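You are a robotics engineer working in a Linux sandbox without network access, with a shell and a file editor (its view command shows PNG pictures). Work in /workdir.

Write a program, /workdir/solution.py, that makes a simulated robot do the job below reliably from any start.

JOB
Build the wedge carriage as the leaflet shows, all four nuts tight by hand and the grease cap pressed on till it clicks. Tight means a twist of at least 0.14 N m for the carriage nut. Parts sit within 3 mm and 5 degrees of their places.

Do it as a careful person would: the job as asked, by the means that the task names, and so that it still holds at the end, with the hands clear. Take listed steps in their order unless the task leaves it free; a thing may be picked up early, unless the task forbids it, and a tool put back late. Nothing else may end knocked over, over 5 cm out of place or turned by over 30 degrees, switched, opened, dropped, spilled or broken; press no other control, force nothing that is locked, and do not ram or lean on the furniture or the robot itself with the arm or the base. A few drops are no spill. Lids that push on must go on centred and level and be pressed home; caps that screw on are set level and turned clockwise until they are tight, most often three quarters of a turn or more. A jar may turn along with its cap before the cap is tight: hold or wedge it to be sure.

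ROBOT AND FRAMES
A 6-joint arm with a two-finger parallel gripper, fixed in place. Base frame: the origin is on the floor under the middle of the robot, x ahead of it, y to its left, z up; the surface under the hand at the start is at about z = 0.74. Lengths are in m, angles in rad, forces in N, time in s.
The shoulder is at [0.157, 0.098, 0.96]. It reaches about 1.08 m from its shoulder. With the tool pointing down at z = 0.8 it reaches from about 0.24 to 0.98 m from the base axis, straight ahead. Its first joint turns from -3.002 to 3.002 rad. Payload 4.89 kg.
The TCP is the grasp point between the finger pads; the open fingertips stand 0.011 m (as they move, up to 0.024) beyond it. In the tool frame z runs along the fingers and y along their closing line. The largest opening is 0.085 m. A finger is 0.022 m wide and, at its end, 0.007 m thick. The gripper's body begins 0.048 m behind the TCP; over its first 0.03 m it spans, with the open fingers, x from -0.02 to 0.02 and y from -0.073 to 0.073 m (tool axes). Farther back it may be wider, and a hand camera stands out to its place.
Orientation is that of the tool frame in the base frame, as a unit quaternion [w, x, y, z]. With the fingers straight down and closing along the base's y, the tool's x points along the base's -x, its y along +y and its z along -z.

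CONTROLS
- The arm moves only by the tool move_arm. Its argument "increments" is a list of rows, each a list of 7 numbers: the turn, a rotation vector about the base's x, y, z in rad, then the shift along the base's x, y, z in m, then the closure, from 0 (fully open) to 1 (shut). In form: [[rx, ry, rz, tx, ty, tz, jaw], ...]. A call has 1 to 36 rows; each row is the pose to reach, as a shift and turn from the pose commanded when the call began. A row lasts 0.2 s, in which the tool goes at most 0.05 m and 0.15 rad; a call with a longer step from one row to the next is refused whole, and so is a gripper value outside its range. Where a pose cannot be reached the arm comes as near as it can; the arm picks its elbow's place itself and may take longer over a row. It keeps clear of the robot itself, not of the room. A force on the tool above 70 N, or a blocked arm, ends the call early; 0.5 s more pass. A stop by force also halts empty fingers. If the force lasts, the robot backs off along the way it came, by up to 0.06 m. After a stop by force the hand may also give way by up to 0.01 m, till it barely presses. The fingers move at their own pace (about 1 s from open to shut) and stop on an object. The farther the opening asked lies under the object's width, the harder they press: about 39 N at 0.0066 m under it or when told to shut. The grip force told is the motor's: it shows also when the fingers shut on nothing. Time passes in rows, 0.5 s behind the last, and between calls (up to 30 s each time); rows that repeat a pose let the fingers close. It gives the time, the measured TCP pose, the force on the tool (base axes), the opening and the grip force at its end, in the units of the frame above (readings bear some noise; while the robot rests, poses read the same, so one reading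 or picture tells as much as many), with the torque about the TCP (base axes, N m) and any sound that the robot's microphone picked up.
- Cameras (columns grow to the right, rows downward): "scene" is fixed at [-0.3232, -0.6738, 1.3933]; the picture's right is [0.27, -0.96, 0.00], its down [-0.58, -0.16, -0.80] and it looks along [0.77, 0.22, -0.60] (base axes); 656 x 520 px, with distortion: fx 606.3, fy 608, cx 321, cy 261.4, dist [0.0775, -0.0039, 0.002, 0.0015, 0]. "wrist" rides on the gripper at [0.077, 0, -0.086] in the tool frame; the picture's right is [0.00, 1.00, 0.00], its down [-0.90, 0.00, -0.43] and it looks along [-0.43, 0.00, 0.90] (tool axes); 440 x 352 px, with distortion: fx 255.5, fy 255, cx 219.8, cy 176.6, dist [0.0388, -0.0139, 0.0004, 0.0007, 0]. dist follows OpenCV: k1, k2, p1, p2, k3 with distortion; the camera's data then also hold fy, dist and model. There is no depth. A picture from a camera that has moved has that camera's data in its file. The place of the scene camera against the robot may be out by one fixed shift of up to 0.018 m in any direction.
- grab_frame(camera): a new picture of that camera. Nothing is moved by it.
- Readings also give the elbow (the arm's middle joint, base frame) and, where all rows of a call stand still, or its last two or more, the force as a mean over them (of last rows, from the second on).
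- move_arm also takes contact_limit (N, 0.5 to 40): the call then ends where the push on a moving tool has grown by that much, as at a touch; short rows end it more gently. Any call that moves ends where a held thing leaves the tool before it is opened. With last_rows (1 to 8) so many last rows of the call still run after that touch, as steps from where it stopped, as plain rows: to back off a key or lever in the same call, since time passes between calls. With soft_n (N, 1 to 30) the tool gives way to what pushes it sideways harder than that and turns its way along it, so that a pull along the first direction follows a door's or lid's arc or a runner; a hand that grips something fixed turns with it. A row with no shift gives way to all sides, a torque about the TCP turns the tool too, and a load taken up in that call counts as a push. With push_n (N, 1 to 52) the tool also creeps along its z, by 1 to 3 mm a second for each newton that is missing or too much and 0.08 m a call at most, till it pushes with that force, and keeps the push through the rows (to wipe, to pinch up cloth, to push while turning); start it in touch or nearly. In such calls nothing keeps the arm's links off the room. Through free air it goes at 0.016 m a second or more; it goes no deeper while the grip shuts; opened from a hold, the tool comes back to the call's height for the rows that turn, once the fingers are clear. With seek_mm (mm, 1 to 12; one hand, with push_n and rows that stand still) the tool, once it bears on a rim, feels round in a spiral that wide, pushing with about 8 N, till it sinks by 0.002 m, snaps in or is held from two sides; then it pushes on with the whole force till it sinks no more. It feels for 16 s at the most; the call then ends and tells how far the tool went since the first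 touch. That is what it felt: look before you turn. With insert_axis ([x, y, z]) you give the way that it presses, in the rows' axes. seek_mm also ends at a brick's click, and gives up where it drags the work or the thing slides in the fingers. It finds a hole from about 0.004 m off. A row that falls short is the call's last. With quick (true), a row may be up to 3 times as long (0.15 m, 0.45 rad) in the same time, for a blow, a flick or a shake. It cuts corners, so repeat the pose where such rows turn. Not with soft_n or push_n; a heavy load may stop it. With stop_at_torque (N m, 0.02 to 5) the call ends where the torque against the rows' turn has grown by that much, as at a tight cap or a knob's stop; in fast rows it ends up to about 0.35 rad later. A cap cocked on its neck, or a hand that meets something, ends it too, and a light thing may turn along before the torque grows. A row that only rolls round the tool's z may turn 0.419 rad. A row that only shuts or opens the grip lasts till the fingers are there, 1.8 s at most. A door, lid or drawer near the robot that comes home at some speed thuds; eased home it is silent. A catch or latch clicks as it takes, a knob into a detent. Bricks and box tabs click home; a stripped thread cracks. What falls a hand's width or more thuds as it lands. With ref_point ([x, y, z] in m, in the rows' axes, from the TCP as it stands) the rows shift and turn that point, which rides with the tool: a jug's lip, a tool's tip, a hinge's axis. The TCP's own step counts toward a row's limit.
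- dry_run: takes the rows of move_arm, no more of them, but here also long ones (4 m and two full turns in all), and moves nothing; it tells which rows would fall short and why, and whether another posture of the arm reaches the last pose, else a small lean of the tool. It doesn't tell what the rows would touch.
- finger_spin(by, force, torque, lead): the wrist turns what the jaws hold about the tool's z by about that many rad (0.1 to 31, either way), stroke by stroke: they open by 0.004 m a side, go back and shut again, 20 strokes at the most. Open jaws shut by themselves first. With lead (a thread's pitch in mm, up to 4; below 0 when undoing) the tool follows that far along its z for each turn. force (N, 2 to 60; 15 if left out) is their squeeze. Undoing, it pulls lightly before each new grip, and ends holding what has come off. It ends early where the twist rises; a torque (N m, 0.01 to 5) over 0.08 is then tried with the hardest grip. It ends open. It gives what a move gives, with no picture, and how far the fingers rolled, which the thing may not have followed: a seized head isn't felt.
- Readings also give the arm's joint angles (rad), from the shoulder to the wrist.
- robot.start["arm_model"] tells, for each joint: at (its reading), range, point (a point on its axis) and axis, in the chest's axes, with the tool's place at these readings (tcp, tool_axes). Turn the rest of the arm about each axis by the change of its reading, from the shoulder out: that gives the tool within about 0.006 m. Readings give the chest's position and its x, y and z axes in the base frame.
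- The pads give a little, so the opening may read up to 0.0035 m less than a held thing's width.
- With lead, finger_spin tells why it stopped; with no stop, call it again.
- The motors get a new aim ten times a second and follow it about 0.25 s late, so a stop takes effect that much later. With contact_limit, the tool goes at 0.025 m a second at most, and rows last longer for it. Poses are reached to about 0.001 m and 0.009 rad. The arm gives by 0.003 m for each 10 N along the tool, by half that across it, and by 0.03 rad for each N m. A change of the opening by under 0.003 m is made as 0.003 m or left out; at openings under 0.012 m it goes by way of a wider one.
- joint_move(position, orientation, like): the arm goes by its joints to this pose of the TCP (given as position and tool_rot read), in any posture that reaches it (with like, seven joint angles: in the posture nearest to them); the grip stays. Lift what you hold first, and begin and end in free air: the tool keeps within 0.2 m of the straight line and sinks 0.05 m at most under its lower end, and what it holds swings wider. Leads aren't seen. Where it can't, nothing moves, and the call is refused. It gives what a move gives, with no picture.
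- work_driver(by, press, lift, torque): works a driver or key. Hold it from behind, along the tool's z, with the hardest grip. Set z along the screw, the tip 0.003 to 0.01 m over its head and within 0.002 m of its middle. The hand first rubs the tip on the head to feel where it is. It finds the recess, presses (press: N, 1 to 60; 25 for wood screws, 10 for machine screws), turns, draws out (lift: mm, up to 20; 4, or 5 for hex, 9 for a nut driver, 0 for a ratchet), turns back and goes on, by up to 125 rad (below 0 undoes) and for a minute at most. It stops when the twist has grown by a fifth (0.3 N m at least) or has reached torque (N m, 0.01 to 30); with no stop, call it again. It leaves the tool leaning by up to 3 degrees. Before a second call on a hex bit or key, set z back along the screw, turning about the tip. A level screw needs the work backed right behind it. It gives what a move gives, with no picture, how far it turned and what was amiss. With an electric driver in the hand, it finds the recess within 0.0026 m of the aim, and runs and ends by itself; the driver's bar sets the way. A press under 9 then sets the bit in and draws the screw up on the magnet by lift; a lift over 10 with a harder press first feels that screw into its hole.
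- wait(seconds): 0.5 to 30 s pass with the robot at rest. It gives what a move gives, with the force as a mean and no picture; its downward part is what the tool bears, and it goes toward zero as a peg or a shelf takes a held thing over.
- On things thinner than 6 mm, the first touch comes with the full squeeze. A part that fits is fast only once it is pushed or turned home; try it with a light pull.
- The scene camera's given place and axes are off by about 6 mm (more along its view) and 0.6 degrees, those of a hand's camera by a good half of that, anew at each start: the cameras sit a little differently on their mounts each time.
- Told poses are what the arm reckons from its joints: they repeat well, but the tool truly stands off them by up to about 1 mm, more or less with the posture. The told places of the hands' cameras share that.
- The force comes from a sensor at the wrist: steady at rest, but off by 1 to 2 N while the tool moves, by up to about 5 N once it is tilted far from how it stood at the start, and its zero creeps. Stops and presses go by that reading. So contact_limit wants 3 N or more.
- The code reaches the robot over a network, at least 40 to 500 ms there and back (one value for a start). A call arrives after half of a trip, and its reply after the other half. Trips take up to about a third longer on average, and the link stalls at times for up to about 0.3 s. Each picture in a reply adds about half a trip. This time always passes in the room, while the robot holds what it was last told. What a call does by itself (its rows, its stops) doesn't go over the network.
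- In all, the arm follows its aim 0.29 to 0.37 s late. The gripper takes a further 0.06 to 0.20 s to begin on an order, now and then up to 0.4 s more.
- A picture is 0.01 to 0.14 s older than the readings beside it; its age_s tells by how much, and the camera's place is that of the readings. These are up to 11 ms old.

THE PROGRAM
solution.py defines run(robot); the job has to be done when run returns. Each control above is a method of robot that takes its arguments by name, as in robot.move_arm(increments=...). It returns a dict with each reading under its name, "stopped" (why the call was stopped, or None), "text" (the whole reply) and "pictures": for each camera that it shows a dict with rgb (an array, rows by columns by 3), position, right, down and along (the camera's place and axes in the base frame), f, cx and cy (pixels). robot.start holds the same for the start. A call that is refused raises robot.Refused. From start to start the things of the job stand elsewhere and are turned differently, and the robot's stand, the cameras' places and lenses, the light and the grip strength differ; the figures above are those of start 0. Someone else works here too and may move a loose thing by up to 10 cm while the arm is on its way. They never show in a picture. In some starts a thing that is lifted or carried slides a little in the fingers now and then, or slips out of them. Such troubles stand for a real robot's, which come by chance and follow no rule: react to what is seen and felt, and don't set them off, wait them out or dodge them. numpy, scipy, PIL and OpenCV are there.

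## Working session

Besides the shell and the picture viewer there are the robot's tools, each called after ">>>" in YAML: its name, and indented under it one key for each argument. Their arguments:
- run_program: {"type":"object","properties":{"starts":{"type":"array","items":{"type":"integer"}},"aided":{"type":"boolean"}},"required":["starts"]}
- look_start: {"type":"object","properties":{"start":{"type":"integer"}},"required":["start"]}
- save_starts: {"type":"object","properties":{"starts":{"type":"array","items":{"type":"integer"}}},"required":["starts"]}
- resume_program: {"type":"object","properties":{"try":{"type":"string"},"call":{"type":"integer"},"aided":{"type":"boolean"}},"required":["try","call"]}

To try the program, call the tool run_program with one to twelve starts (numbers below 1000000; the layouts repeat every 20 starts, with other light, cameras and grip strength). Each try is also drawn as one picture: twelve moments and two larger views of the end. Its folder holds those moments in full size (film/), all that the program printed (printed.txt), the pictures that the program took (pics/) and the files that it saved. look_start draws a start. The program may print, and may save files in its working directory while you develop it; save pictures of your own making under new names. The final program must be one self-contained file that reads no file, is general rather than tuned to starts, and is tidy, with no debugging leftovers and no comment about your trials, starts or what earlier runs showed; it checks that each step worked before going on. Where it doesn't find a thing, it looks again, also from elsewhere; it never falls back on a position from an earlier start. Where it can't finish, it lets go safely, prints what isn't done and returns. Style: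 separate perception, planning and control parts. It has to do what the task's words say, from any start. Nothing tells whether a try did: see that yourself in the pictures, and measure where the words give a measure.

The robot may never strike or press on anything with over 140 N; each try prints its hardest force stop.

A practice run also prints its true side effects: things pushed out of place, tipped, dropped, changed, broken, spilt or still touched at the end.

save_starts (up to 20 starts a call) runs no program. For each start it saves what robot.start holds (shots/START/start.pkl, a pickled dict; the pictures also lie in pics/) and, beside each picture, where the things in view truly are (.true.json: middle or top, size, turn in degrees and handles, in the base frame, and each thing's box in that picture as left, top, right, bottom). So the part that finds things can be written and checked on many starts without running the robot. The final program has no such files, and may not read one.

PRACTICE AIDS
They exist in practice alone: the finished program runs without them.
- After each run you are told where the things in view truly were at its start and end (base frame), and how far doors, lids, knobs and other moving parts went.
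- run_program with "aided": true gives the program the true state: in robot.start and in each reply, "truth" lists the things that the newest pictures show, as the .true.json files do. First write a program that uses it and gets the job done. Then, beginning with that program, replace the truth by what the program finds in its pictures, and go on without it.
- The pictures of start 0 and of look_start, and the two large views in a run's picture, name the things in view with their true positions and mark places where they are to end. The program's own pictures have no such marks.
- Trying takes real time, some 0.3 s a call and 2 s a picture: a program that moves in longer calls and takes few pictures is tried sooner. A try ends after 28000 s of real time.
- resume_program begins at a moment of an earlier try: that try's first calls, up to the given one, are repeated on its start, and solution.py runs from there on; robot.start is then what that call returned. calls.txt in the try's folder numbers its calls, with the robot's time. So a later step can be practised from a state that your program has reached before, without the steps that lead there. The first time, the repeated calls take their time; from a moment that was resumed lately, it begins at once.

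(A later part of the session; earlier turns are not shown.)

```bash
cd /workdir && ls && cat src/a_parts.py
```

```text
__pycache__
build.sh
dev.py
exp.py
main.py
meas.py
mont.py
off.py
pics
runs
shots
solution.py
src
start0
tmp
truth.pkl
x1.py
"""Builds the wedge carriage: pads, dowels, shims, spacers, keepers, washers, nuts, bush, cap.

Sections: geometry, the parts, perception, planning, control, the job.
Lengths are in m and angles in rad. A pose is a 4 x 4 matrix; a part's frame has its origin in
the middle of its underside, z along its axis and x along its length.
"""
import copy
from dataclasses import dataclass

import cv2
import numpy as np
from scipy import ndimage
from scipy.spatial.transform import Rotation

MM = 0.001
DEG = np.pi / 180
UP = np.array([0.0, 0.0, 1.0])


# ======================================================================================
# Geometry
# ======================================================================================

def turn(vector):
    return Rotation.from_rotvec(vector).as_matrix()


def turn_of(axes):
    return Rotation.from_matrix(axes).as_rotvec()


def make_pose(place=(0, 0, 0), axes=None):
    pose = np.eye(4)
    pose[:3, 3] = place
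    if axes is not None:
        pose[:3, :3] = axes
    return pose


def flat_pose(x, y, z, yaw=0.0):
    return make_pose((x, y, z), turn(yaw * UP))


def shifted(pose, by):
    return make_pose(pose[:3, 3] + by, pose[:3, :3])


def carry(pose, points):
    """Points given in a pose's frame, in the frame around it."""
    return np.asarray(points) @ pose[:3, :3].T + pose[:3, 3]


def inverse(pose):
    return make_pose(-pose[:3, 3] @ pose[:3, :3], pose[:3, :3].T)


def difference(pose, other):
    """The shift and the turn that lead from the other pose to this one."""
    return np.r_[(pose - other)[:3, 3], turn_of(pose[:3, :3] @ other[:3, :3].T)]


def heading(yaw):
    return np.array([np.cos(yaw), np.sin(yaw), 0.0])


def bearing(vector):
    return float(np.arctan2(vector[1], vector[0]))


def wrap(angle, period=2 * np.pi):
    return (angle + period / 2) % period - period / 2


def apart(a, b):
    """The distance of two points, seen from above."""
    return float(np.hypot(a[0] - b[0], a[1] - b[1]))


def ring(radius, z, x=0.0, y=0.0, corners=32):
    angles = np.arange(corners) * 2 * np.pi / corners
    return np.c_[x + radius * np.cos(angles), y + radius * np.sin(angles), np.full(corners, z)]


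def drum(radius, low, high, corners=32):
    return np.vstack([ring(radius, z, corners=corners) for z in (low, high)])


def block(length, width, low, high, x=0.0, y=0.0):
    return np.array([(x + i * length / 2, y + j * width / 2, z)
                     for z in (low, high) for i, j in ((-1, -1), (1, -1), (1, 1), (-1, 1))])


@dataclass
class Solid:
    """A box or a cylinder about the origin of its pose."""
    pose: np.ndarray
    half: np.ndarray
    round: bool = False

    def at(self, pose):
        return Solid(pose @ self.pose, self.half, self.round)

    @property
    def corners(self):
        x, y, z = self.half
        return carry(self.pose, drum(x, -z, z, 16) if self.round else block(2 * x, 2 * y, -z, z))

    def distances(self, points):
        """How far points are from it; below zero inside."""
        local = abs((np.asarray(points) - self.pose[:3, 3]) @ self.pose[:3, :3])
        if self.round:
            local[..., 0] = np.hypot(local[..., 0], local[..., 1])
            local[..., 1] = -1
        beyond = local - self.half
        return np.linalg.norm(np.maximum(beyond, 0), axis=-1) + np.minimum(beyond.max(-1), 0)


def box(length, width, low, high, x=0.0, y=0.0):
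    return Solid(make_pose((x, y, (low + high) / 2)), np.array([length, width, high - low]) / 2)


def post(radius, low, high, x=0.0, y=0.0):
    return Solid(make_pose((x, y, (low + high) / 2)), np.array([radius, radius, (high - low) / 2]), True)


# ======================================================================================
# The parts
# ======================================================================================

# A pixel's tone is (warmth, redness, lightness), all against the wood's. A cue tells which
# way the tone changes from beside a face onto it.
COLD, GOLD, RED = (-1.0, 0.0, 0.0), (1.0, 0.0, 0.0), (0.0, 1.0, 0.0)
LIGHT, DARK, ANY = (0.0, 0.0, 1.0), (0.0, 0.0, -0.6), (0.0, 0.0, 0.0)


@dataclass
class Face:
    """A convex piece whose outline shows in a picture. A mark lies flat on another piece."""
    corners: np.ndarray
    cue: tuple
    mark: bool = False


@dataclass(eq=False)
class Kind:
    """A kind of thing. Upright steel mirrors the wood in its sides, so only its top is a face."""
    name: str
    colour: str
    body: list
    faces: list
    period: float = 0.0     # the turn about z after which it looks the same; 0 if round
    width: float = 0.0      # across the fingers
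    tips: float = 0.0       # how far over its underside the fingertips hold it
    toppled: tuple = ()     # the tilts at which it can rest other than upright
    sides: list = None      # its faces when it rests so
    steady: float = 0.0     # the tilt from which it still settles upright

    @property
    def corners(self):
        return np.vstack([solid.corners for solid in self.body])

    @property
    def height(self):
        return self.corners[:, 2].max()

    @property
    def is_bar(self):
        return self.body[0].half[0] > 0.04


def holes(xs, y, z, radius, cue=DARK):
    return [Face(ring(radius, z, x, y), cue, mark=True) for x in xs]


BENCH_Z = 0.74
PLATE_TOP, STUD_TOP = 16 * MM, 59 * MM
STUD_X, STUD_Y, POCKET_X = 108 * MM, 48 * MM, 72 * MM
STUDS = [(i * STUD_X, j * STUD_Y) for i in (-1, 1) for j in (-1, 1)]
BORE, NIPPLE = (0.0, 100 * MM), (36 * MM, 100 * MM)
KEEPER_HOLES_Y = 8 * MM
BOARD_TOP, RACK_TOP = 14 * MM, 22 * MM
PEGS = [(-47.5 * MM, y * MM) for y in (-84, -28, 28, 84)]
RACKS = [(60.5 * MM, 0.0), (114.5 * MM, 0.0)]

PLATE = Kind(
    "carriage plate", "blue",
    [box(0.25, 0.15, 0, PLATE_TOP), box(0.096, 0.08, 0, PLATE_TOP, 0, 0.085),
     post(6 * MM, 0, 28 * MM, *NIPPLE), *[post(5 * MM, 0, STUD_TOP, *at) for at in STUDS]],
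    [Face(block(0.25, 0.15, 0, PLATE_TOP), COLD), Face(block(0.096, 0.08, 0, PLATE_TOP, 0, 0.085), COLD),
     *holes([BORE[0]], BORE[1], PLATE_TOP, 14.15 * MM), *holes([-STUD_X, STUD_X], 0, PLATE_TOP, 5.1 * MM)],
    period=2 * np.pi)
BOARD = Kind(
    "board", "wood",
    [box(0.275, 0.23, 0, BOARD_TOP), *[box(0.1, 0.007, 0, RACK_TOP, 0.0875, y) for y in (-0.024, 0.024)],
     *[post(0.005, 0, 0.03, *at) for at in PEGS], *[post(0.008, 0, RACK_TOP, *at) for at in PEGS]],
    [Face(block(0.275, 0.23, BOARD_TOP, BOARD_TOP), ANY)], period=2 * np.pi)
SLOPE = make_pose((0, 0, 0.005), turn((60 * DEG, 0, 0)))
LEAFLET = Kind(
    "leaflet", "grey",
    [box(0.43, 0.31, -0.06, 0.004, 0, 0.15).at(SLOPE), box(0.43, 0.12, 0, 0.2, 0, 0.18)],
    [Face(carry(SLOPE, block(0.42, 0.297, 0, 0, 0, 0.1485)), COLD)], period=2 * np.pi)

PAD = Kind(
    "wear pad", "white", [box(0.11, 0.03, 0, 12.5 * MM)],
    [Face(block(0.11, 0.03, 0, 12.3 * MM), LIGHT)],
    period=np.pi, width=0.03, tips=6.5 * MM)
DOWEL = Kind(
    "dowel pin", "grey", [post(5 * MM, 0, 28 * MM)],
    [Face(ring(4.7 * MM, 27.8 * MM), COLD)],
    width=0.01, tips=13 * MM, toppled=(90 * DEG,), sides=[Face(drum(5 * MM, 0.3 * MM, 27.7 * MM), ANY)], steady=5 * DEG)
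SHIM = Kind(
    "brass shim", "gold", [box(0.14, 0.026, 0, 1.5 * MM)],
    [Face(block(0.14, 0.026, 0.5 * MM, 1.5 * MM), GOLD), *holes([-STUD_Y, 0, STUD_Y], 0, 1.5 * MM, 5.5 * MM, ANY)],
    period=np.pi, width=0.026, tips=-3 * MM)
SPACER = Kind(
    "spacer bar", "grey", [box(0.14, 0.026, 0, 18 * MM)],
    [Face(block(0.14, 0.026, 17.8 * MM, 17.8 * MM), COLD), *holes([-STUD_Y, 0, STUD_Y], 0, 17.6 * MM, 5.35 * MM)],
    period=np.pi, width=0.026, tips=7.5 * MM)
KEEPER = Kind(
    "keeper bar", "red", [box(0.14, 0.042, 0, 0.01)],
    [Face(block(0.14, 0.042, 0, 0.01), RED), *holes([-STUD_Y, STUD_Y], KEEPER_HOLES_Y, 9.8 * MM, 5.5 * MM)],
    period=2 * np.pi, width=0.042, tips=2 * MM)
WASHER = Kind(
    "washer", "grey", [post(12.5 * MM, 0, 4 * MM)],
    [Face(drum(12.4 * MM, 0.5 * MM, 4 * MM), COLD)],
    width=0.025, tips=0.7 * MM)
NUT = Kind(
    "nut", "grey", [post(9.3 * MM, 0, 0.01)],
    [Face(ring(9.85 * MM, 0.01, corners=6), COLD), *holes([0], 0, 0.01, 5.25 * MM)],
    period=np.pi / 3, width=0.017, tips=2.5 * MM, toppled=(90 * DEG,), steady=35 * DEG,
    sides=[Face(drum(9.8 * MM, 0, 0.01, 6), ANY), *holes([0], 0, 0.01, 5.25 * MM), *holes([0], 0, 0, 5.25 * MM)])
BUSH = Kind(
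    "flanged bush", "gold", [post(18 * MM, 15 * MM, 23 * MM), post(14 * MM, 0, 15 * MM)],
    [Face(ring(17.8 * MM, 22.7 * MM), GOLD), *holes([0], 0, 22.7 * MM, 10.1 * MM, ANY)],
    width=0.036, tips=13 * MM, toppled=(75 * DEG, np.pi), steady=25 * DEG,
    sides=[Face(drum(18 * MM, 15 * MM, 23 * MM), ANY), Face(drum(14 * MM, 0, 15 * MM), ANY),
           *holes([0], 0, 23 * MM, 10.1 * MM, ANY), *holes([0], 0, 0, 10.1 * MM, ANY)])
CAP = Kind(
    "grease cap", "gold", [post(6.5 * MM, 0, 13 * MM)],
    [Face(drum(6.5 * MM, 0, 12.7 * MM), GOLD)],
    width=0.013, tips=4 * MM, toppled=(90 * DEG, np.pi), steady=20 * DEG,
    sides=[Face(drum(6.5 * MM, 0, 12.7 * MM), GOLD), *holes([0], 0, 0, 3.5 * MM)])


@dataclass(eq=False)
class Thing:
    kind: Kind
    pose: np.ndarray

    @property
    def middle(self):
        return carry(self.pose, (0, 0, self.kind.height / 2))

    @property
    def upright(self):
        return self.pose[2, 2] > 0.9

    @property
    def solids(self):
        return [solid.at(self.pose) for solid in self.kind.body]

    @property
    def faces(self):
        return self.kind.faces if self.upright else self.kind.sides


def resting(kind, tilt):
    """A part's pose when it rests with this tilt on the level z = 0, its middle over the origin."""
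    axes = turn((0, tilt, 0)) @ turn(UP * (30 * DEG if tilt and kind is NUT else 0))
    corners = (kind.sides[0].corners if tilt and kind is NUT else kind.corners) @ axes.T
    return make_pose((-axes[0, 2] * kind.height / 2, 0, -corners[:, 2].min()), axes)


@dataclass(eq=False)
class Slot:
    """A part's place on the plate. A push fit goes in freely only up to the last bit, its press."""
    kind: Kind
    pose: np.ndarray
    mouth: float            # the height at which the part's underside first meets the plate
    press: float = 0.0


SLOTS = [
    *[Slot(PAD, flat_pose(side * POCKET_X, 0, 11 * MM, np.pi / 2), PLATE_TOP) for side in (-1, 1)],
    *[Slot(DOWEL, flat_pose(side * STUD_X, 0, 3.7 * MM), PLATE_TOP, 4.5 * MM) for side in (-1, 1)],
    *[Slot(SHIM, flat_pose(side * STUD_X, 0, PLATE_TOP, np.pi / 2), STUD_TOP) for side in (-1, 1)],
    *[Slot(SPACER, flat_pose(side * STUD_X, 0, 17.5 * MM, np.pi / 2), STUD_TOP) for side in (-1, 1)],
    *[Slot(KEEPER, flat_pose(side * (STUD_X - KEEPER_HOLES_Y), 0, 35.5 * MM, -side * np.pi / 2), STUD_TOP)
      for side in (-1, 1)],
    *[Slot(WASHER, flat_pose(*at, 45.5 * MM), STUD_TOP) for at in STUDS],
    *[Slot(NUT, flat_pose(*at, 49.5 * MM), STUD_TOP) for at in STUDS],
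    Slot(BUSH, flat_pose(*BORE, 0.8 * MM), PLATE_TOP, 9.2 * MM),
    Slot(CAP, flat_pose(*NIPPLE, 19.4 * MM), 28 * MM, 1.8 * MM)]
```

```bash
cd /workdir && cat src/b_see.py
```

```text
# ======================================================================================
# Perception
# ======================================================================================

def finger_reach(opening):
    """How far the fingertips stand beyond the TCP at this opening."""
    link = 57 * MM
    return 24.3 * MM - link + np.sqrt(link ** 2 - (opening / 2 - 5.3 * MM) ** 2)


def finger_hulls(opening):
    """Convex pieces, in the tool's frame, that hold the fingers and their links."""
    tip, half = finger_reach(opening), opening / 2
    pieces = [[(12, half - 0.6 * MM, tip + MM), (12, half + 9 * MM, tip + MM),
               (14, half + 17 * MM, tip - 16 * MM), (14, half + 20 * MM, tip - 40 * MM),
               (12, half - 0.6 * MM, tip - 40 * MM)],
              [(20, half - 2 * MM, tip - 42 * MM), (20, half + 26 * MM, tip - 30 * MM),
               (20, 78 * MM, -45 * MM), (20, 78 * MM, -70 * MM), (20, min(half, 22 * MM) - 2 * MM, -70 * MM)]]
    hulls = [np.array([(sign * x * MM, side * y, z) for x, y, z in piece for sign in (-1, 1)])
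             for piece in pieces for side in (-1, 1)]
    return hulls + [block(0.04, 0.06, -0.05, -0.06)]


class Picture:
    """A picture of the wrist camera, with the camera's pose and the pixels' tones."""

    def __init__(self, shot, tool, mount, opening):
        self.rgb = shot["rgb"].astype(np.float32)
        self.focal = np.array([shot["f"], shot.get("fy", shot["f"])])
        self.middle = np.array([shot["cx"], shot["cy"]])
        self.dist = np.array(shot.get("dist", np.zeros(5)), float)
        self.tool = tool
        self.pose = tool @ mount
        self.free = np.zeros(self.rgb.shape[:2], np.uint8)
        self.free[3:-3, 3:-3] = 1
        self.free = self.without([carry(tool, hull) for hull in finger_hulls(opening)]).free
        self.tone = self._tones(opening)

    @property
    def place(self):
        return self.pose[:3, 3]

    def _tones(self, opening):
        """Tones against the wood's, which is told from the floor's by the fingers' grey."""
        logs = np.log(cv2.GaussianBlur(self.rgb, (0, 0), 0.7) + 4)
        tone = np.dstack([logs[..., 0] - logs[..., 2], logs[..., 0] - logs[..., 1], logs.mean(2)])
        pads = [(0.011, side * (opening / 2 + 3 * MM), finger_reach(opening) - back)
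                for side in (-1, 1) for back in np.linspace(0.008, 0.032, 12)]
        grey = np.median(sample(tone, self.project(carry(self.tool, pads))), axis=0)
        seen = tone[::3, ::3][self.free[::3, ::3] > 0]
        over = seen - grey
        woody = seen[(abs(over[:, 0] - 0.5) < 0.19) & (abs(over[:, 1] - 0.2) < 0.11) & (over[:, 2] > -0.7)]
        if len(woody) < 0.03 * len(seen):
            return tone - (grey + (0.47, 0.18, 0.27)).astype(np.float32)
        return tone - np.median(woody, axis=0)

    def project(self, points, pose=None):
        """Pixels of points; those far outside the view land outside the picture."""
        pose = self.pose if pose is None else pose
        local = (np.asarray(points) - pose[:3, 3]) @ pose[:3, :3]
        depth = np.maximum(local[..., 2], np.hypot(local[..., 0], local[..., 1]) / 1.6 + 1e-9)
        x, y = local[..., 0] / depth, local[..., 1] / depth
        k1, k2, p1, p2, k3 = self.dist
        r2 = x * x + y * y
        gain = 1 + r2 * (k1 + r2 * (k2 + r2 * k3))
        return np.stack([x * gain + 2 * p1 * x * y + p2 * (r2 + 2 * x * x),
                         y * gain + p1 * (r2 + 2 * y * y) + 2 * p2 * x * y], -1) * self.focal + self.middle

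    def shows(self, pixels):
        return sample(self.free, pixels, cv2.INTER_NEAREST) > 0

    def without(self, hulls, margin=2):
        """The same picture with what lies behind these convex pieces left out."""
        other = copy.copy(self)
        other.free = self.free.copy()
        for hull in hulls:
            outline = cv2.convexHull(np.round(self.project(hull)).astype(np.int32))
            cv2.fillConvexPoly(other.free, outline, 0)
            cv2.polylines(other.free, [outline], True, 0, 2 * margin)
        return other

    def from_tool(self):
        """The same picture with the tool's frame as the world: for what the hand holds."""
        other = copy.copy(self)
        other.pose, other.tool = inverse(self.tool) @ self.pose, np.eye(4)
        return other


def sample(image, pixels, how=cv2.INTER_LINEAR):
    """The image's values at pixels given as an array of shape (n, 2) or (n, m, 2)."""
    grid = np.asarray(pixels, np.float32)
    values = cv2.remap(image, grid if grid.ndim == 3 else grid[None], None, how)
    return values if grid.ndim == 3 else values[0]


# ---- fitting a part's edges -----------------------------------------------------------

def outline_points(faces, pose, picture, spacing=2.5):
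    """Points along the edges that show: (in the part's frame, pixels, outward normals, face)."""
    outlines = []
    for face in faces:
        pixels = picture.project(carry(pose, face.corners)).astype(np.float32)
        order = cv2.convexHull(pixels, returnPoints=False).ravel()
        outlines.append((face.corners[order], pixels[order]))
    eye = carry(inverse(pose), picture.place)
    found = []
    for index, (face, (corners, pixels)) in enumerate(zip(faces, outlines)):
        if face.mark and (eye[2] - corners[0, 2]) * (1 if corners[0, 2] > 0 else -1) < 0:
            continue
        steps = np.roll(pixels, -1, 0) - pixels
        lengths = np.linalg.norm(steps, axis=1) + 1e-6
        ends = np.cumsum(lengths)
        count = int(np.clip(ends[-1] / spacing, 12, 260))
        along = (np.arange(count) + 0.5) * ends[-1] / count
        side = np.searchsorted(ends, along)
        share = 1 - (ends[side] - along) / lengths[side]
        points = corners[side] + share[:, None] * (np.roll(corners, -1, 0) - corners)[side]
        at = picture.project(carry(pose, points))
        normals = steps[side][:, ::-1] * (1, -1) / lengths[side, None]
        keep = np.ones(count, bool)
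        for other, (_, cover) in zip(faces, outlines):
            if other is not face and not other.mark and not face.mark:
                keep &= [cv2.pointPolygonTest(cover, tuple(p), True) < -1 for p in at.tolist()]
        found.append((points[keep], at[keep], normals[keep], np.full(keep.sum(), index)))
    return [np.concatenate(column) for column in zip(*found)]


@dataclass
class Edges:
    """Where a picture has edges near a part's outline."""
    points: np.ndarray
    pixels: np.ndarray
    normals: np.ndarray
    face: np.ndarray
    tried: np.ndarray       # the face of each point that was in view
    total: int

    def errors(self, picture, pose, camera=None):
        return ((picture.project(carry(pose, self.points), camera) - self.pixels) * self.normals).sum(1)


def find_edges(faces, pose, picture, reach):
    """For each outline point, the clearest edge of the right kind within reach pixels of it."""
    points, pixels, normals, face = outline_points(faces, pose, picture)
    total = len(points)
    inside = picture.shows(pixels - normals) & picture.shows(pixels + normals) if total else []
    points, pixels, normals, face = points[inside], pixels[inside], normals[inside], face[inside]
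    if not len(points):
        return Edges(points, pixels, normals, face, face, total)
    offsets = np.arange(-reach - 1.5, reach + 1.51, 0.25)
    line = pixels[:, None] + offsets[None, :, None] * normals[:, None]
    sideways = normals[:, None, ::-1] * (1, -1)
    colour = sum(sample(picture.rgb, line + k * sideways, cv2.INTER_CUBIC) for k in (-1, 0, 1)) / 3
    tone = sum(sample(picture.tone, line + k * sideways) for k in (-0.7, 0.7)) / 2
    strength = np.linalg.norm(colour[:, 8:-2] - colour[:, 2:-8], axis=2)
    cues = np.array([f.cue for f in faces])[face]
    suits = (((tone[:, :-10] - tone[:, 10:]) * cues[:, None]).sum(2) > 0.06) | ~cues.any(1)[:, None]
    offsets = offsets[5:-5]
    before, here, after = strength[:, :-2], strength[:, 1:-1], strength[:, 2:]
    peaks = (here >= before) & (here > after) & (here > 6) & suits[:, 1:-1]
    worth = peaks * here * np.exp(-0.5 * (offsets[1:-1] / reach) ** 2)
    best, rows = worth.argmax(1), np.arange(len(points))
    a, b, c = before[rows, best], here[rows, best], after[rows, best]
    offset = offsets[1:-1][best] + 0.125 * (a - c) / np.minimum(a - 2 * b + c, -1e-6)
    hit = worth[rows, best] > 0
    return Edges(points[hit], (pixels + offset[:, None] * normals)[hit], normals[hit], face[hit], face, total)


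def nudged(pose, change, pivot=(0, 0, 0)):
    """A pose shifted by change[:3] and turned by change[3:] about a point of its own."""
    centre = carry(pose, pivot)
    axes = turn(change[3:])
    return make_pose(centre + change[:3] + axes @ (pose[:3, 3] - centre), axes @ pose[:3, :3])


def robust_solve(errors, count, softness):
    """Gauss-Newton over unknowns scaled to their expected size; far-off errors count little."""
    x = np.zeros(count)
    for _ in range(4):
        now = errors(x)
        slope = np.column_stack([(errors(x + 1e-3 * step) - now) / 1e-3 for step in np.eye(count)])
        weight = 1 / (1 + (now / softness) ** 2)
        x -= np.linalg.solve(slope.T @ (slope * weight[:, None]) + np.eye(count), slope.T @ (weight * now) + x)
    return x


@dataclass
class Fit:
    pose: np.ndarray
    match: float        # the share of the outline in view that lies on edges
    worst: float        # the same for the face that does worst
    seen: float         # the share of the outline that is in view
    points: int         # how many points of it are


def fit_shape(faces, pose, pictures, spread, reaches=(6, 3, 1.5, 1.5)):
    """Moves a pose till the outline lies on the edges; spread says how free its six axes are."""
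    spread = np.asarray(spread, float)
    free = np.diag(spread)[:, spread > 0]
    pivot = faces[0].corners.mean(0)
    start, change = pose, np.zeros(free.shape[1])
    for reach in reaches:
        edges = [find_edges(faces, pose, picture, reach) for picture in pictures]

        def errors(x):
            tried = nudged(start, free @ (change + x), pivot)
            return np.concatenate([e.errors(p, tried) for e, p in zip(edges, pictures)] + [change + x])

        change = change + robust_solve(errors, len(change), max(0.35, reach / 4))
        pose = nudged(start, free @ change, pivot)
    good = np.concatenate([e.face[abs(e.errors(p, pose)) < 0.9] for e, p in zip(edges, pictures)])
    tried = np.concatenate([e.tried for e in edges])
    shares = [np.sum(good == k) / np.sum(tried == k) for k in set(tried) if np.sum(tried == k) >= 8]
    return Fit(pose, len(good) / max(len(tried), 1), min(shares, default=0.0),
               len(tried) / max(sum(e.total for e in edges), 1), len(tried))


def fit_mount(plate, pictures):
    """The camera's true pose on the hand, and the plate's, from pictures of the plate."""
    mount = inverse(pictures[0].tool) @ pictures[0].pose
    spread = np.array([0.01, 0.01, 0.004, 0, 0, 0.05, 0.01, 0.01, 0.01, 0.02, 0.02, 0.02])
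    for reach in (8, 5, 3, 1.5, 1.5):
        edges = [find_edges(PLATE.faces, plate, picture, reach) for picture in pictures]

        def errors(x):
            there, camera = nudged(plate, (x * spread)[:6]), nudged(mount, (x * spread)[6:])
            return np.concatenate([e.errors(p, there, p.tool @ camera) for e, p in zip(edges, pictures)])

        change = robust_solve(errors, 12, max(0.35, reach / 3)) * spread
        plate, mount = nudged(plate, change[:6]), nudged(mount, change[6:])
        for picture in pictures:
            picture.pose = picture.tool @ mount
    good = sum(np.sum(abs(e.errors(p, plate)) < 0.9) for e, p in zip(edges, pictures))
    return mount, plate, good / sum(len(e.tried) for e in edges)


# ---- maps of the bench ----------------------------------------------------------------

def ramp(value, low, high):
    return np.clip((value - low) / (high - low), 0, 1)


def colours(tone):
    """How much each pixel is of each colour, from 0 to 1."""
    warmth, redness, lightness = tone[..., 0], tone[..., 1], tone[..., 2]
    lit = ramp(lightness, -1.5, -1.0)
    red = ramp(redness, 0.25, 0.45)
    return {"blue": ramp(-warmth, 0.5, 0.62),
            "grey": ramp(-warmth, 0.14, 0.34) * lit,
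            "white": ramp(-warmth, 0.2, 0.34) * ramp(lightness, 0.1, 0.4),
            "red": red,
            "gold": ramp(warmth, 0.16, 0.36) * (1 - red) * lit,
            "wood": ramp(-abs(warmth), -0.22, -0.13) * (1 - red) * lit,
            "dark": ramp(-lightness, 0.6, 1.2)}


class TopView:
    """Pictures laid over each other on one level, so that what lies on that level is sharp."""

    def __init__(self, pictures, centre, half, z, cell):
        self.z, self.cell = z, cell
        self.corner = np.asarray(centre[:2]) - half
        steps = np.arange(0, 2 * half, cell)
        xs, ys = np.meshgrid(self.corner[0] + steps, self.corner[1] + steps)
        points = np.dstack([xs, ys, np.full_like(xs, z)])
        total = {name: np.zeros(xs.shape, np.float32) for name in colours(np.zeros(3))}
        weights = np.zeros(xs.shape, np.float32)
        for picture in pictures:
            distance = np.linalg.norm(points - picture.place, axis=2)
            near = distance < 2.0 * (picture.place[2] - z)
            if not near.any():
                continue
            area = ndimage.find_objects(near.astype(np.uint8))[0]
            pixels = picture.project(points[area])
            weight = (picture.shows(pixels) & near[area]) * (0.3 / distance[area]) ** 4
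            weights[area] += weight
            for name, value in colours(sample(picture.tone, pixels)).items():
                total[name][area] += weight * value
        self.maps = {name: value / (weights + 1e-12) for name, value in total.items()}

    def place_of(self, row, column):
        return np.r_[self.corner + np.array([column, row]) * self.cell, self.z]

    def footprint(self, hulls, yaw):
        """For a square of cells about their origin, how far each is from these convex pieces."""
        half = int((max(np.hypot(*h[:, :2].T).max() for h in hulls) + 0.014) / self.cell) + 1
        outside = np.ones((2 * half + 1, 2 * half + 1), np.uint8)
        for hull in hulls:
            cells = carry(flat_pose(0, 0, 0, yaw), hull)[:, :2] / self.cell + half
            cv2.fillConvexPoly(outside, cv2.convexHull(np.round(cells * 16).astype(np.int32)), 0, shift=4)
        return ndimage.distance_transform_edt(outside) * self.cell

    def mean(self, colour, mask):
        """Round each cell, how much of a mask is of this colour."""
        return cv2.filter2D(self.maps[colour], -1, np.float32(mask / mask.sum()), borderType=cv2.BORDER_CONSTANT)

    def peaks(self, scores, yaws, least, distance, most):
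        """(place, yaw) where the best of several yaws' scores peaks, best first and no two close."""
        score, which, found = np.max(scores, 0), np.argmax(scores, 0), []
        while score.max() > least and len(found) < most:
            row, column = np.unravel_index(score.argmax(), score.shape)
            found.append((self.place_of(row, column), yaws[which[row, column]]))
            cv2.circle(score, (int(column), int(row)), int(distance / self.cell), -1, -1)
        return found

    def matches(self, hulls, colour, yaws, least, distance, most):
        """(place, yaw) where a footprint is of this colour and what surrounds it is not."""
        scores = []
        for yaw in yaws:
            away = self.footprint(hulls, yaw)
            around = (away > 0.003) & (away < 0.011)
            scores.append(self.mean(colour, away == 0) - self.mean(colour, around))
        return self.peaks(scores, yaws, least, distance, most)
```

```bash
cd /workdir && cat src/c_find.py src/d_plan.py src/e_arm.py
```

```text
# ---- finding things -------------------------------------------------------------------

class Layout:
    """What is known of the bench."""

    def __init__(self):
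        self.plate = self.board = self.leaflet = None
        self.loose = []
        self.filled = []
        self.bare = None        # a top view that tells where the bench is bare

    @property
    def fitted(self):
        return [Thing(slot.kind, self.plate.pose @ slot.pose) for slot in self.filled]

    @property
    def things(self):
        return [t for t in (self.plate, self.board, self.leaflet) if t] + self.fitted + self.loose

    def solids(self, without=None):
        bench = box(4, 4, BENCH_Z - 0.2, BENCH_Z)
        return [bench] + [s for thing in self.things if thing is not without for s in thing.solids]

    def missing(self, kind):
        return sum(slot.kind is kind and slot not in self.filled for slot in SLOTS)

    def bears(self, kind, place, level):
        """Whether a part of this kind can rest on this level here."""
        def over(thing, margin):
            point = np.r_[place[:2], BENCH_Z + 5 * MM]
            return thing is not None and min(s.distances(point) for s in thing.solids[:2]) < margin

        if over(self.leaflet, 0.003):
            return False
        if level == RACK_TOP:
            return self.board is None or over(self.board, 0)
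        if level == BOARD_TOP:
            return over(self.board, 0.002) or over(self.plate, 0.002)
        return not over(self.board, -0.004) and not over(self.plate, -0.004)


class Sight:
    """Some pictures of an area of the bench, and what can be found in them."""

    def __init__(self, pictures, centre, half, cell):
        self.pictures, self.centre, self.half, self.cell = pictures, centre, half, cell
        self._views = {}

    def view(self, height):
        step = round(height / (4 * self.cell))
        if step not in self._views:
            z = BENCH_Z + step * 4 * self.cell
            self._views[step] = TopView(self.pictures, self.centre, self.half, z, self.cell)
        return self._views[step]

    def nearest(self, place, count):
        """The pictures that show a place best."""
        showing = [p for p in self.pictures if p.shows(p.project([place]))[0]]
        return sorted(showing, key=lambda p: np.linalg.norm(p.place - place))[:count]

    def plate(self):
        hulls = [face.corners for face in PLATE.faces[:2]]
        for place, yaw in self.view(PLATE_TOP).matches(hulls, "blue", np.arange(0, 360, 6) * DEG, 0.3, 0.1, 4):
            for picture in self.nearest(place, 3):
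                fit = fit_shape(PLATE.faces, flat_pose(*place[:2], BENCH_Z, yaw), [picture],
                                (0.02, 0.02, 0.005, 0.01, 0.01, 0.1), (14, 9, 5, 3, 2))
                if fit.match > 0.6 and fit.seen > 0.5:
                    return Thing(PLATE, flat_pose(*fit.pose[:2, 3], BENCH_Z, bearing(fit.pose[:, 0])))
        return None

    def leaflet(self):
        """Told by its foot: a strip of paper with wood before it and at both ends."""
        view, yaws = self.view(0), np.arange(0, 360, 4) * DEG
        strips = [block(0.41, 0.012, 0, 0, 0, 0.01)], [block(0.41, 0.01, 0, 0, 0, -0.009)], \
                 [block(0.02, 0.02, 0, 0, x, 0.0) for x in (-0.235, 0.235)]
        scores = []
        for yaw in yaws:
            paper, before, ends = [view.footprint(strip, yaw) == 0 for strip in strips]
            scores.append(view.mean("white", paper) * view.mean("wood", before) * view.mean("wood", ends))
        fits = [fit_shape(LEAFLET.faces, flat_pose(*place[:2], BENCH_Z, yaw), self.nearest(place, 6),
                          (0.02, 0.02, 0, 0, 0, 0.1), (16, 10, 6, 3, 2))
                for place, yaw in view.peaks(scores, yaws, 0.1, 0.03, 5) if self.nearest(place, 1)]
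        fits = [fit for fit in fits if fit.match > 0.5]
        return Thing(LEAFLET, max(fits, key=lambda fit: fit.match).pose) if fits else None

    def board(self, shims):
        """Told by a shim on its rack."""
        fits = []
        for shim in shims:
            for rack in RACKS:
                for yaw in (-np.pi / 2, np.pi / 2):
                    pose = shim.pose @ inverse(flat_pose(*rack, RACK_TOP, yaw))
                    fits.append(fit_shape(BOARD.faces, pose, self.nearest(pose[:3, 3], 6),
                                          (0.003, 0.003, 0.001, 0, 0, 0.02), (3, 2, 1.5)))
        best = max(fits, key=lambda fit: fit.match, default=None)
        return Thing(BOARD, best.pose) if best and best.match > 0.6 else None

    def parts(self, kind, layout, toppled=False):
        """(worth, thing) for whatever looks like this kind of part."""
        levels = [RACK_TOP] * (kind in (SHIM, WASHER)) + [0.0, BOARD_TOP]
        found = []
        for tilt in kind.toppled if toppled else (0.0,):
            rest = resting(kind, tilt)
            hulls = [carry(rest, solid.corners) for solid in kind.body]
            lying = abs(rest[2, 2]) < 0.9
            yaws = np.arange(0, 180, 6 if kind.is_bar else 15) * DEG if kind.is_bar or lying else [0.0]
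            height = np.vstack(hulls)[:, 2].max() * (0.7 if lying else 1)
            for level in levels:
                for place, yaw in self.view(level + height).matches(hulls, kind.colour, yaws, 0.2, kind.width, 30):
                    if layout.bears(kind, place, level):
                        found += self._fitted(kind, flat_pose(*place[:2], BENCH_Z + level, yaw), rest, place)
        return sorted(found, key=lambda item: -item[0])

    def _fitted(self, kind, ground, rest, top):
        pictures = self.nearest(top, 4)
        if not pictures:
            return []
        thing = Thing(kind, rest)
        lying = abs(rest[2, 2]) < 0.9
        turns = (0, np.pi) if kind is KEEPER or lying and kind in (BUSH, CAP) else (0, np.pi / 6) if kind is NUT else (0,)
        spread = (0.003, 0.003, 0.0007, 0, 0, 0.2 if kind.period or lying else 0)
        reaches = (6, 3, 1.5, 1.5) if kind.is_bar or lying else (3, 2, 1.5)
        fit = max((fit_shape(thing.faces, ground @ flat_pose(0, 0, 0, extra) @ rest, pictures, spread, reaches)
                   for extra in turns), key=lambda fit: fit.match + fit.worst)
        return [(fit.match, Thing(kind, fit.pose), fit)]


# ======================================================================================
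# Planning
# ======================================================================================

ARM_AXIS = np.array([0.06, 0.0, 0.96])
ARM_LENGTH, WRIST_ASIDE, WRIST_OUT, WRIST_BACK = 0.817, 0.1335, 0.1, 0.242
ROLL_LIMIT = 3.0
POINTING_DOWN = np.diag([-1.0, 1.0, -1.0])


def tool_axes(yaw, lean=(0, 0, 0)):
    """The tool pointing down, its camera behind it as seen along the yaw, and then leant."""
    return turn(lean) @ turn(yaw * UP) @ POINTING_DOWN


def posture(tool):
    """For a tool pose: the length that the arm has to spare, its first and its last joint."""
    wrist = tool[:3, 3] - WRIST_BACK * tool[:3, 2] - ARM_AXIS
    swing = bearing(wrist) - np.arcsin(min(1.0, WRIST_ASIDE / np.hypot(*wrist[:2])))
    outward = np.cross(tool[:3, 2], heading(swing + np.pi / 2))
    outward /= np.linalg.norm(outward)
    forearm_end = wrist - WRIST_OUT * outward
    spare = ARM_LENGTH - np.hypot(forearm_end @ heading(swing), forearm_end[2])
    return spare, swing, np.arctan2(outward @ tool[:3, 1], -outward @ tool[:3, 0])


def lean_and_yaw(tool):
    """The inverse of tool_axes, with the yaw counted on as the last joint has it."""
    axis = np.cross(-UP, tool[:3, 2])
    lean = axis * np.arctan2(np.linalg.norm(axis), -tool[2, 2]) / (np.linalg.norm(axis) + 1e-12)
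    _, swing, roll = posture(tool)
    return lean, swing - roll + wrap(bearing(-turn(-lean) @ tool[:3, 0]) - swing + roll)


def path(start, end, stride=0.045):
    """Poses from one to the other: round the arm's axis, and never through the last joint's stop."""
    def numbers(tool):
        lean, yaw = lean_and_yaw(tool)
        place = tool[:3, 3] - ARM_AXIS
        return np.r_[np.hypot(*place[:2]), bearing(place), place[2], lean, yaw]

    first, change = numbers(start), numbers(end) - numbers(start)
    length = np.linalg.norm(change[:3] * (1, max(first[0], first[0] + change[0]), 1))
    turning = np.linalg.norm(change[3:6]) + abs(change[6])
    count = int(max(length / stride, turning / 0.14)) + 1
    steps = (first + change * (k + 1) / count for k in range(count))
    return [make_pose(ARM_AXIS + n[0] * heading(n[1]) + n[2] * UP, tool_axes(n[6], n[3:6])) for n in steps]


# ======================================================================================
# Control
# ======================================================================================

FULL_OPENING = 0.085
TOLD_MOUNT = make_pose((0.077, 0, -0.0855), Rotation.from_matrix(
    np.array([[0, 1, 0], [-0.9026, 0, -0.4304], [-0.4304, 0, 0.9026]]).T).as_matrix())


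class Arm:
    """The robot's controls, in terms of poses."""

    def __init__(self, robot):
        self.robot = robot
        self.reading = robot.start
        self.opening = self.width
        self.mount = TOLD_MOUNT
        self.aim = self.pose

    @property
    def pose(self):
        w, x, y, z = self.reading["tool_rot"]
        return make_pose(self.reading["position"], Rotation.from_quat([x, y, z, w]).as_matrix())

    @property
    def width(self):
        return self.reading["width"]

    @property
    def force(self):
        return np.array(self.reading["contact_force"])

    def follow(self, poses, **options):
        """Goes through poses; tells why it was stopped, if it was."""
        closure = float(np.clip(1 - self.opening / FULL_OPENING, 0, 1))
        for first in range(0, len(poses), 36):
            some = poses[first:first + 36]
            rows = [[*turn_of(p[:3, :3] @ self.aim[:3, :3].T).tolist(), *(p - self.aim)[:3, 3].tolist(), closure]
                    for p in some]
            self.reading = self.robot.move_arm(increments=rows, **options)
            self.aim = some[-1]
            if "is now the measured one" in self.reading["text"]:
                self.aim = self.pose
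            elif self.reading["stopped"]:
                self.aim = min(some, key=lambda p: np.linalg.norm((p - self.pose)[:3, 3])).copy()
                self.aim[2, 3] = self.pose[2, 3]
            elif np.linalg.norm(self.force) < 8:
                self.aim = nudged(self.aim, 0.3 * difference(self.pose, self.aim))
            if self.reading["stopped"]:
                break
        return self.reading["stopped"]

    def go(self, pose, stride=0.045, **options):
        return self.follow(path(self.aim, pose, stride), **options)

    def grip(self, opening):
        self.opening = opening
        self.follow([self.aim])

    def look(self):
        shot = self.robot.grab_frame(camera="wrist")["pictures"]["wrist"]
        camera = Rotation.from_matrix(np.c_[shot["right"], shot["down"], shot["along"]]).as_matrix()
        tool = make_pose(self.reading["position"], camera @ TOLD_MOUNT[:3, :3].T)
        return Picture(shot, tool, self.mount, self.width)
```

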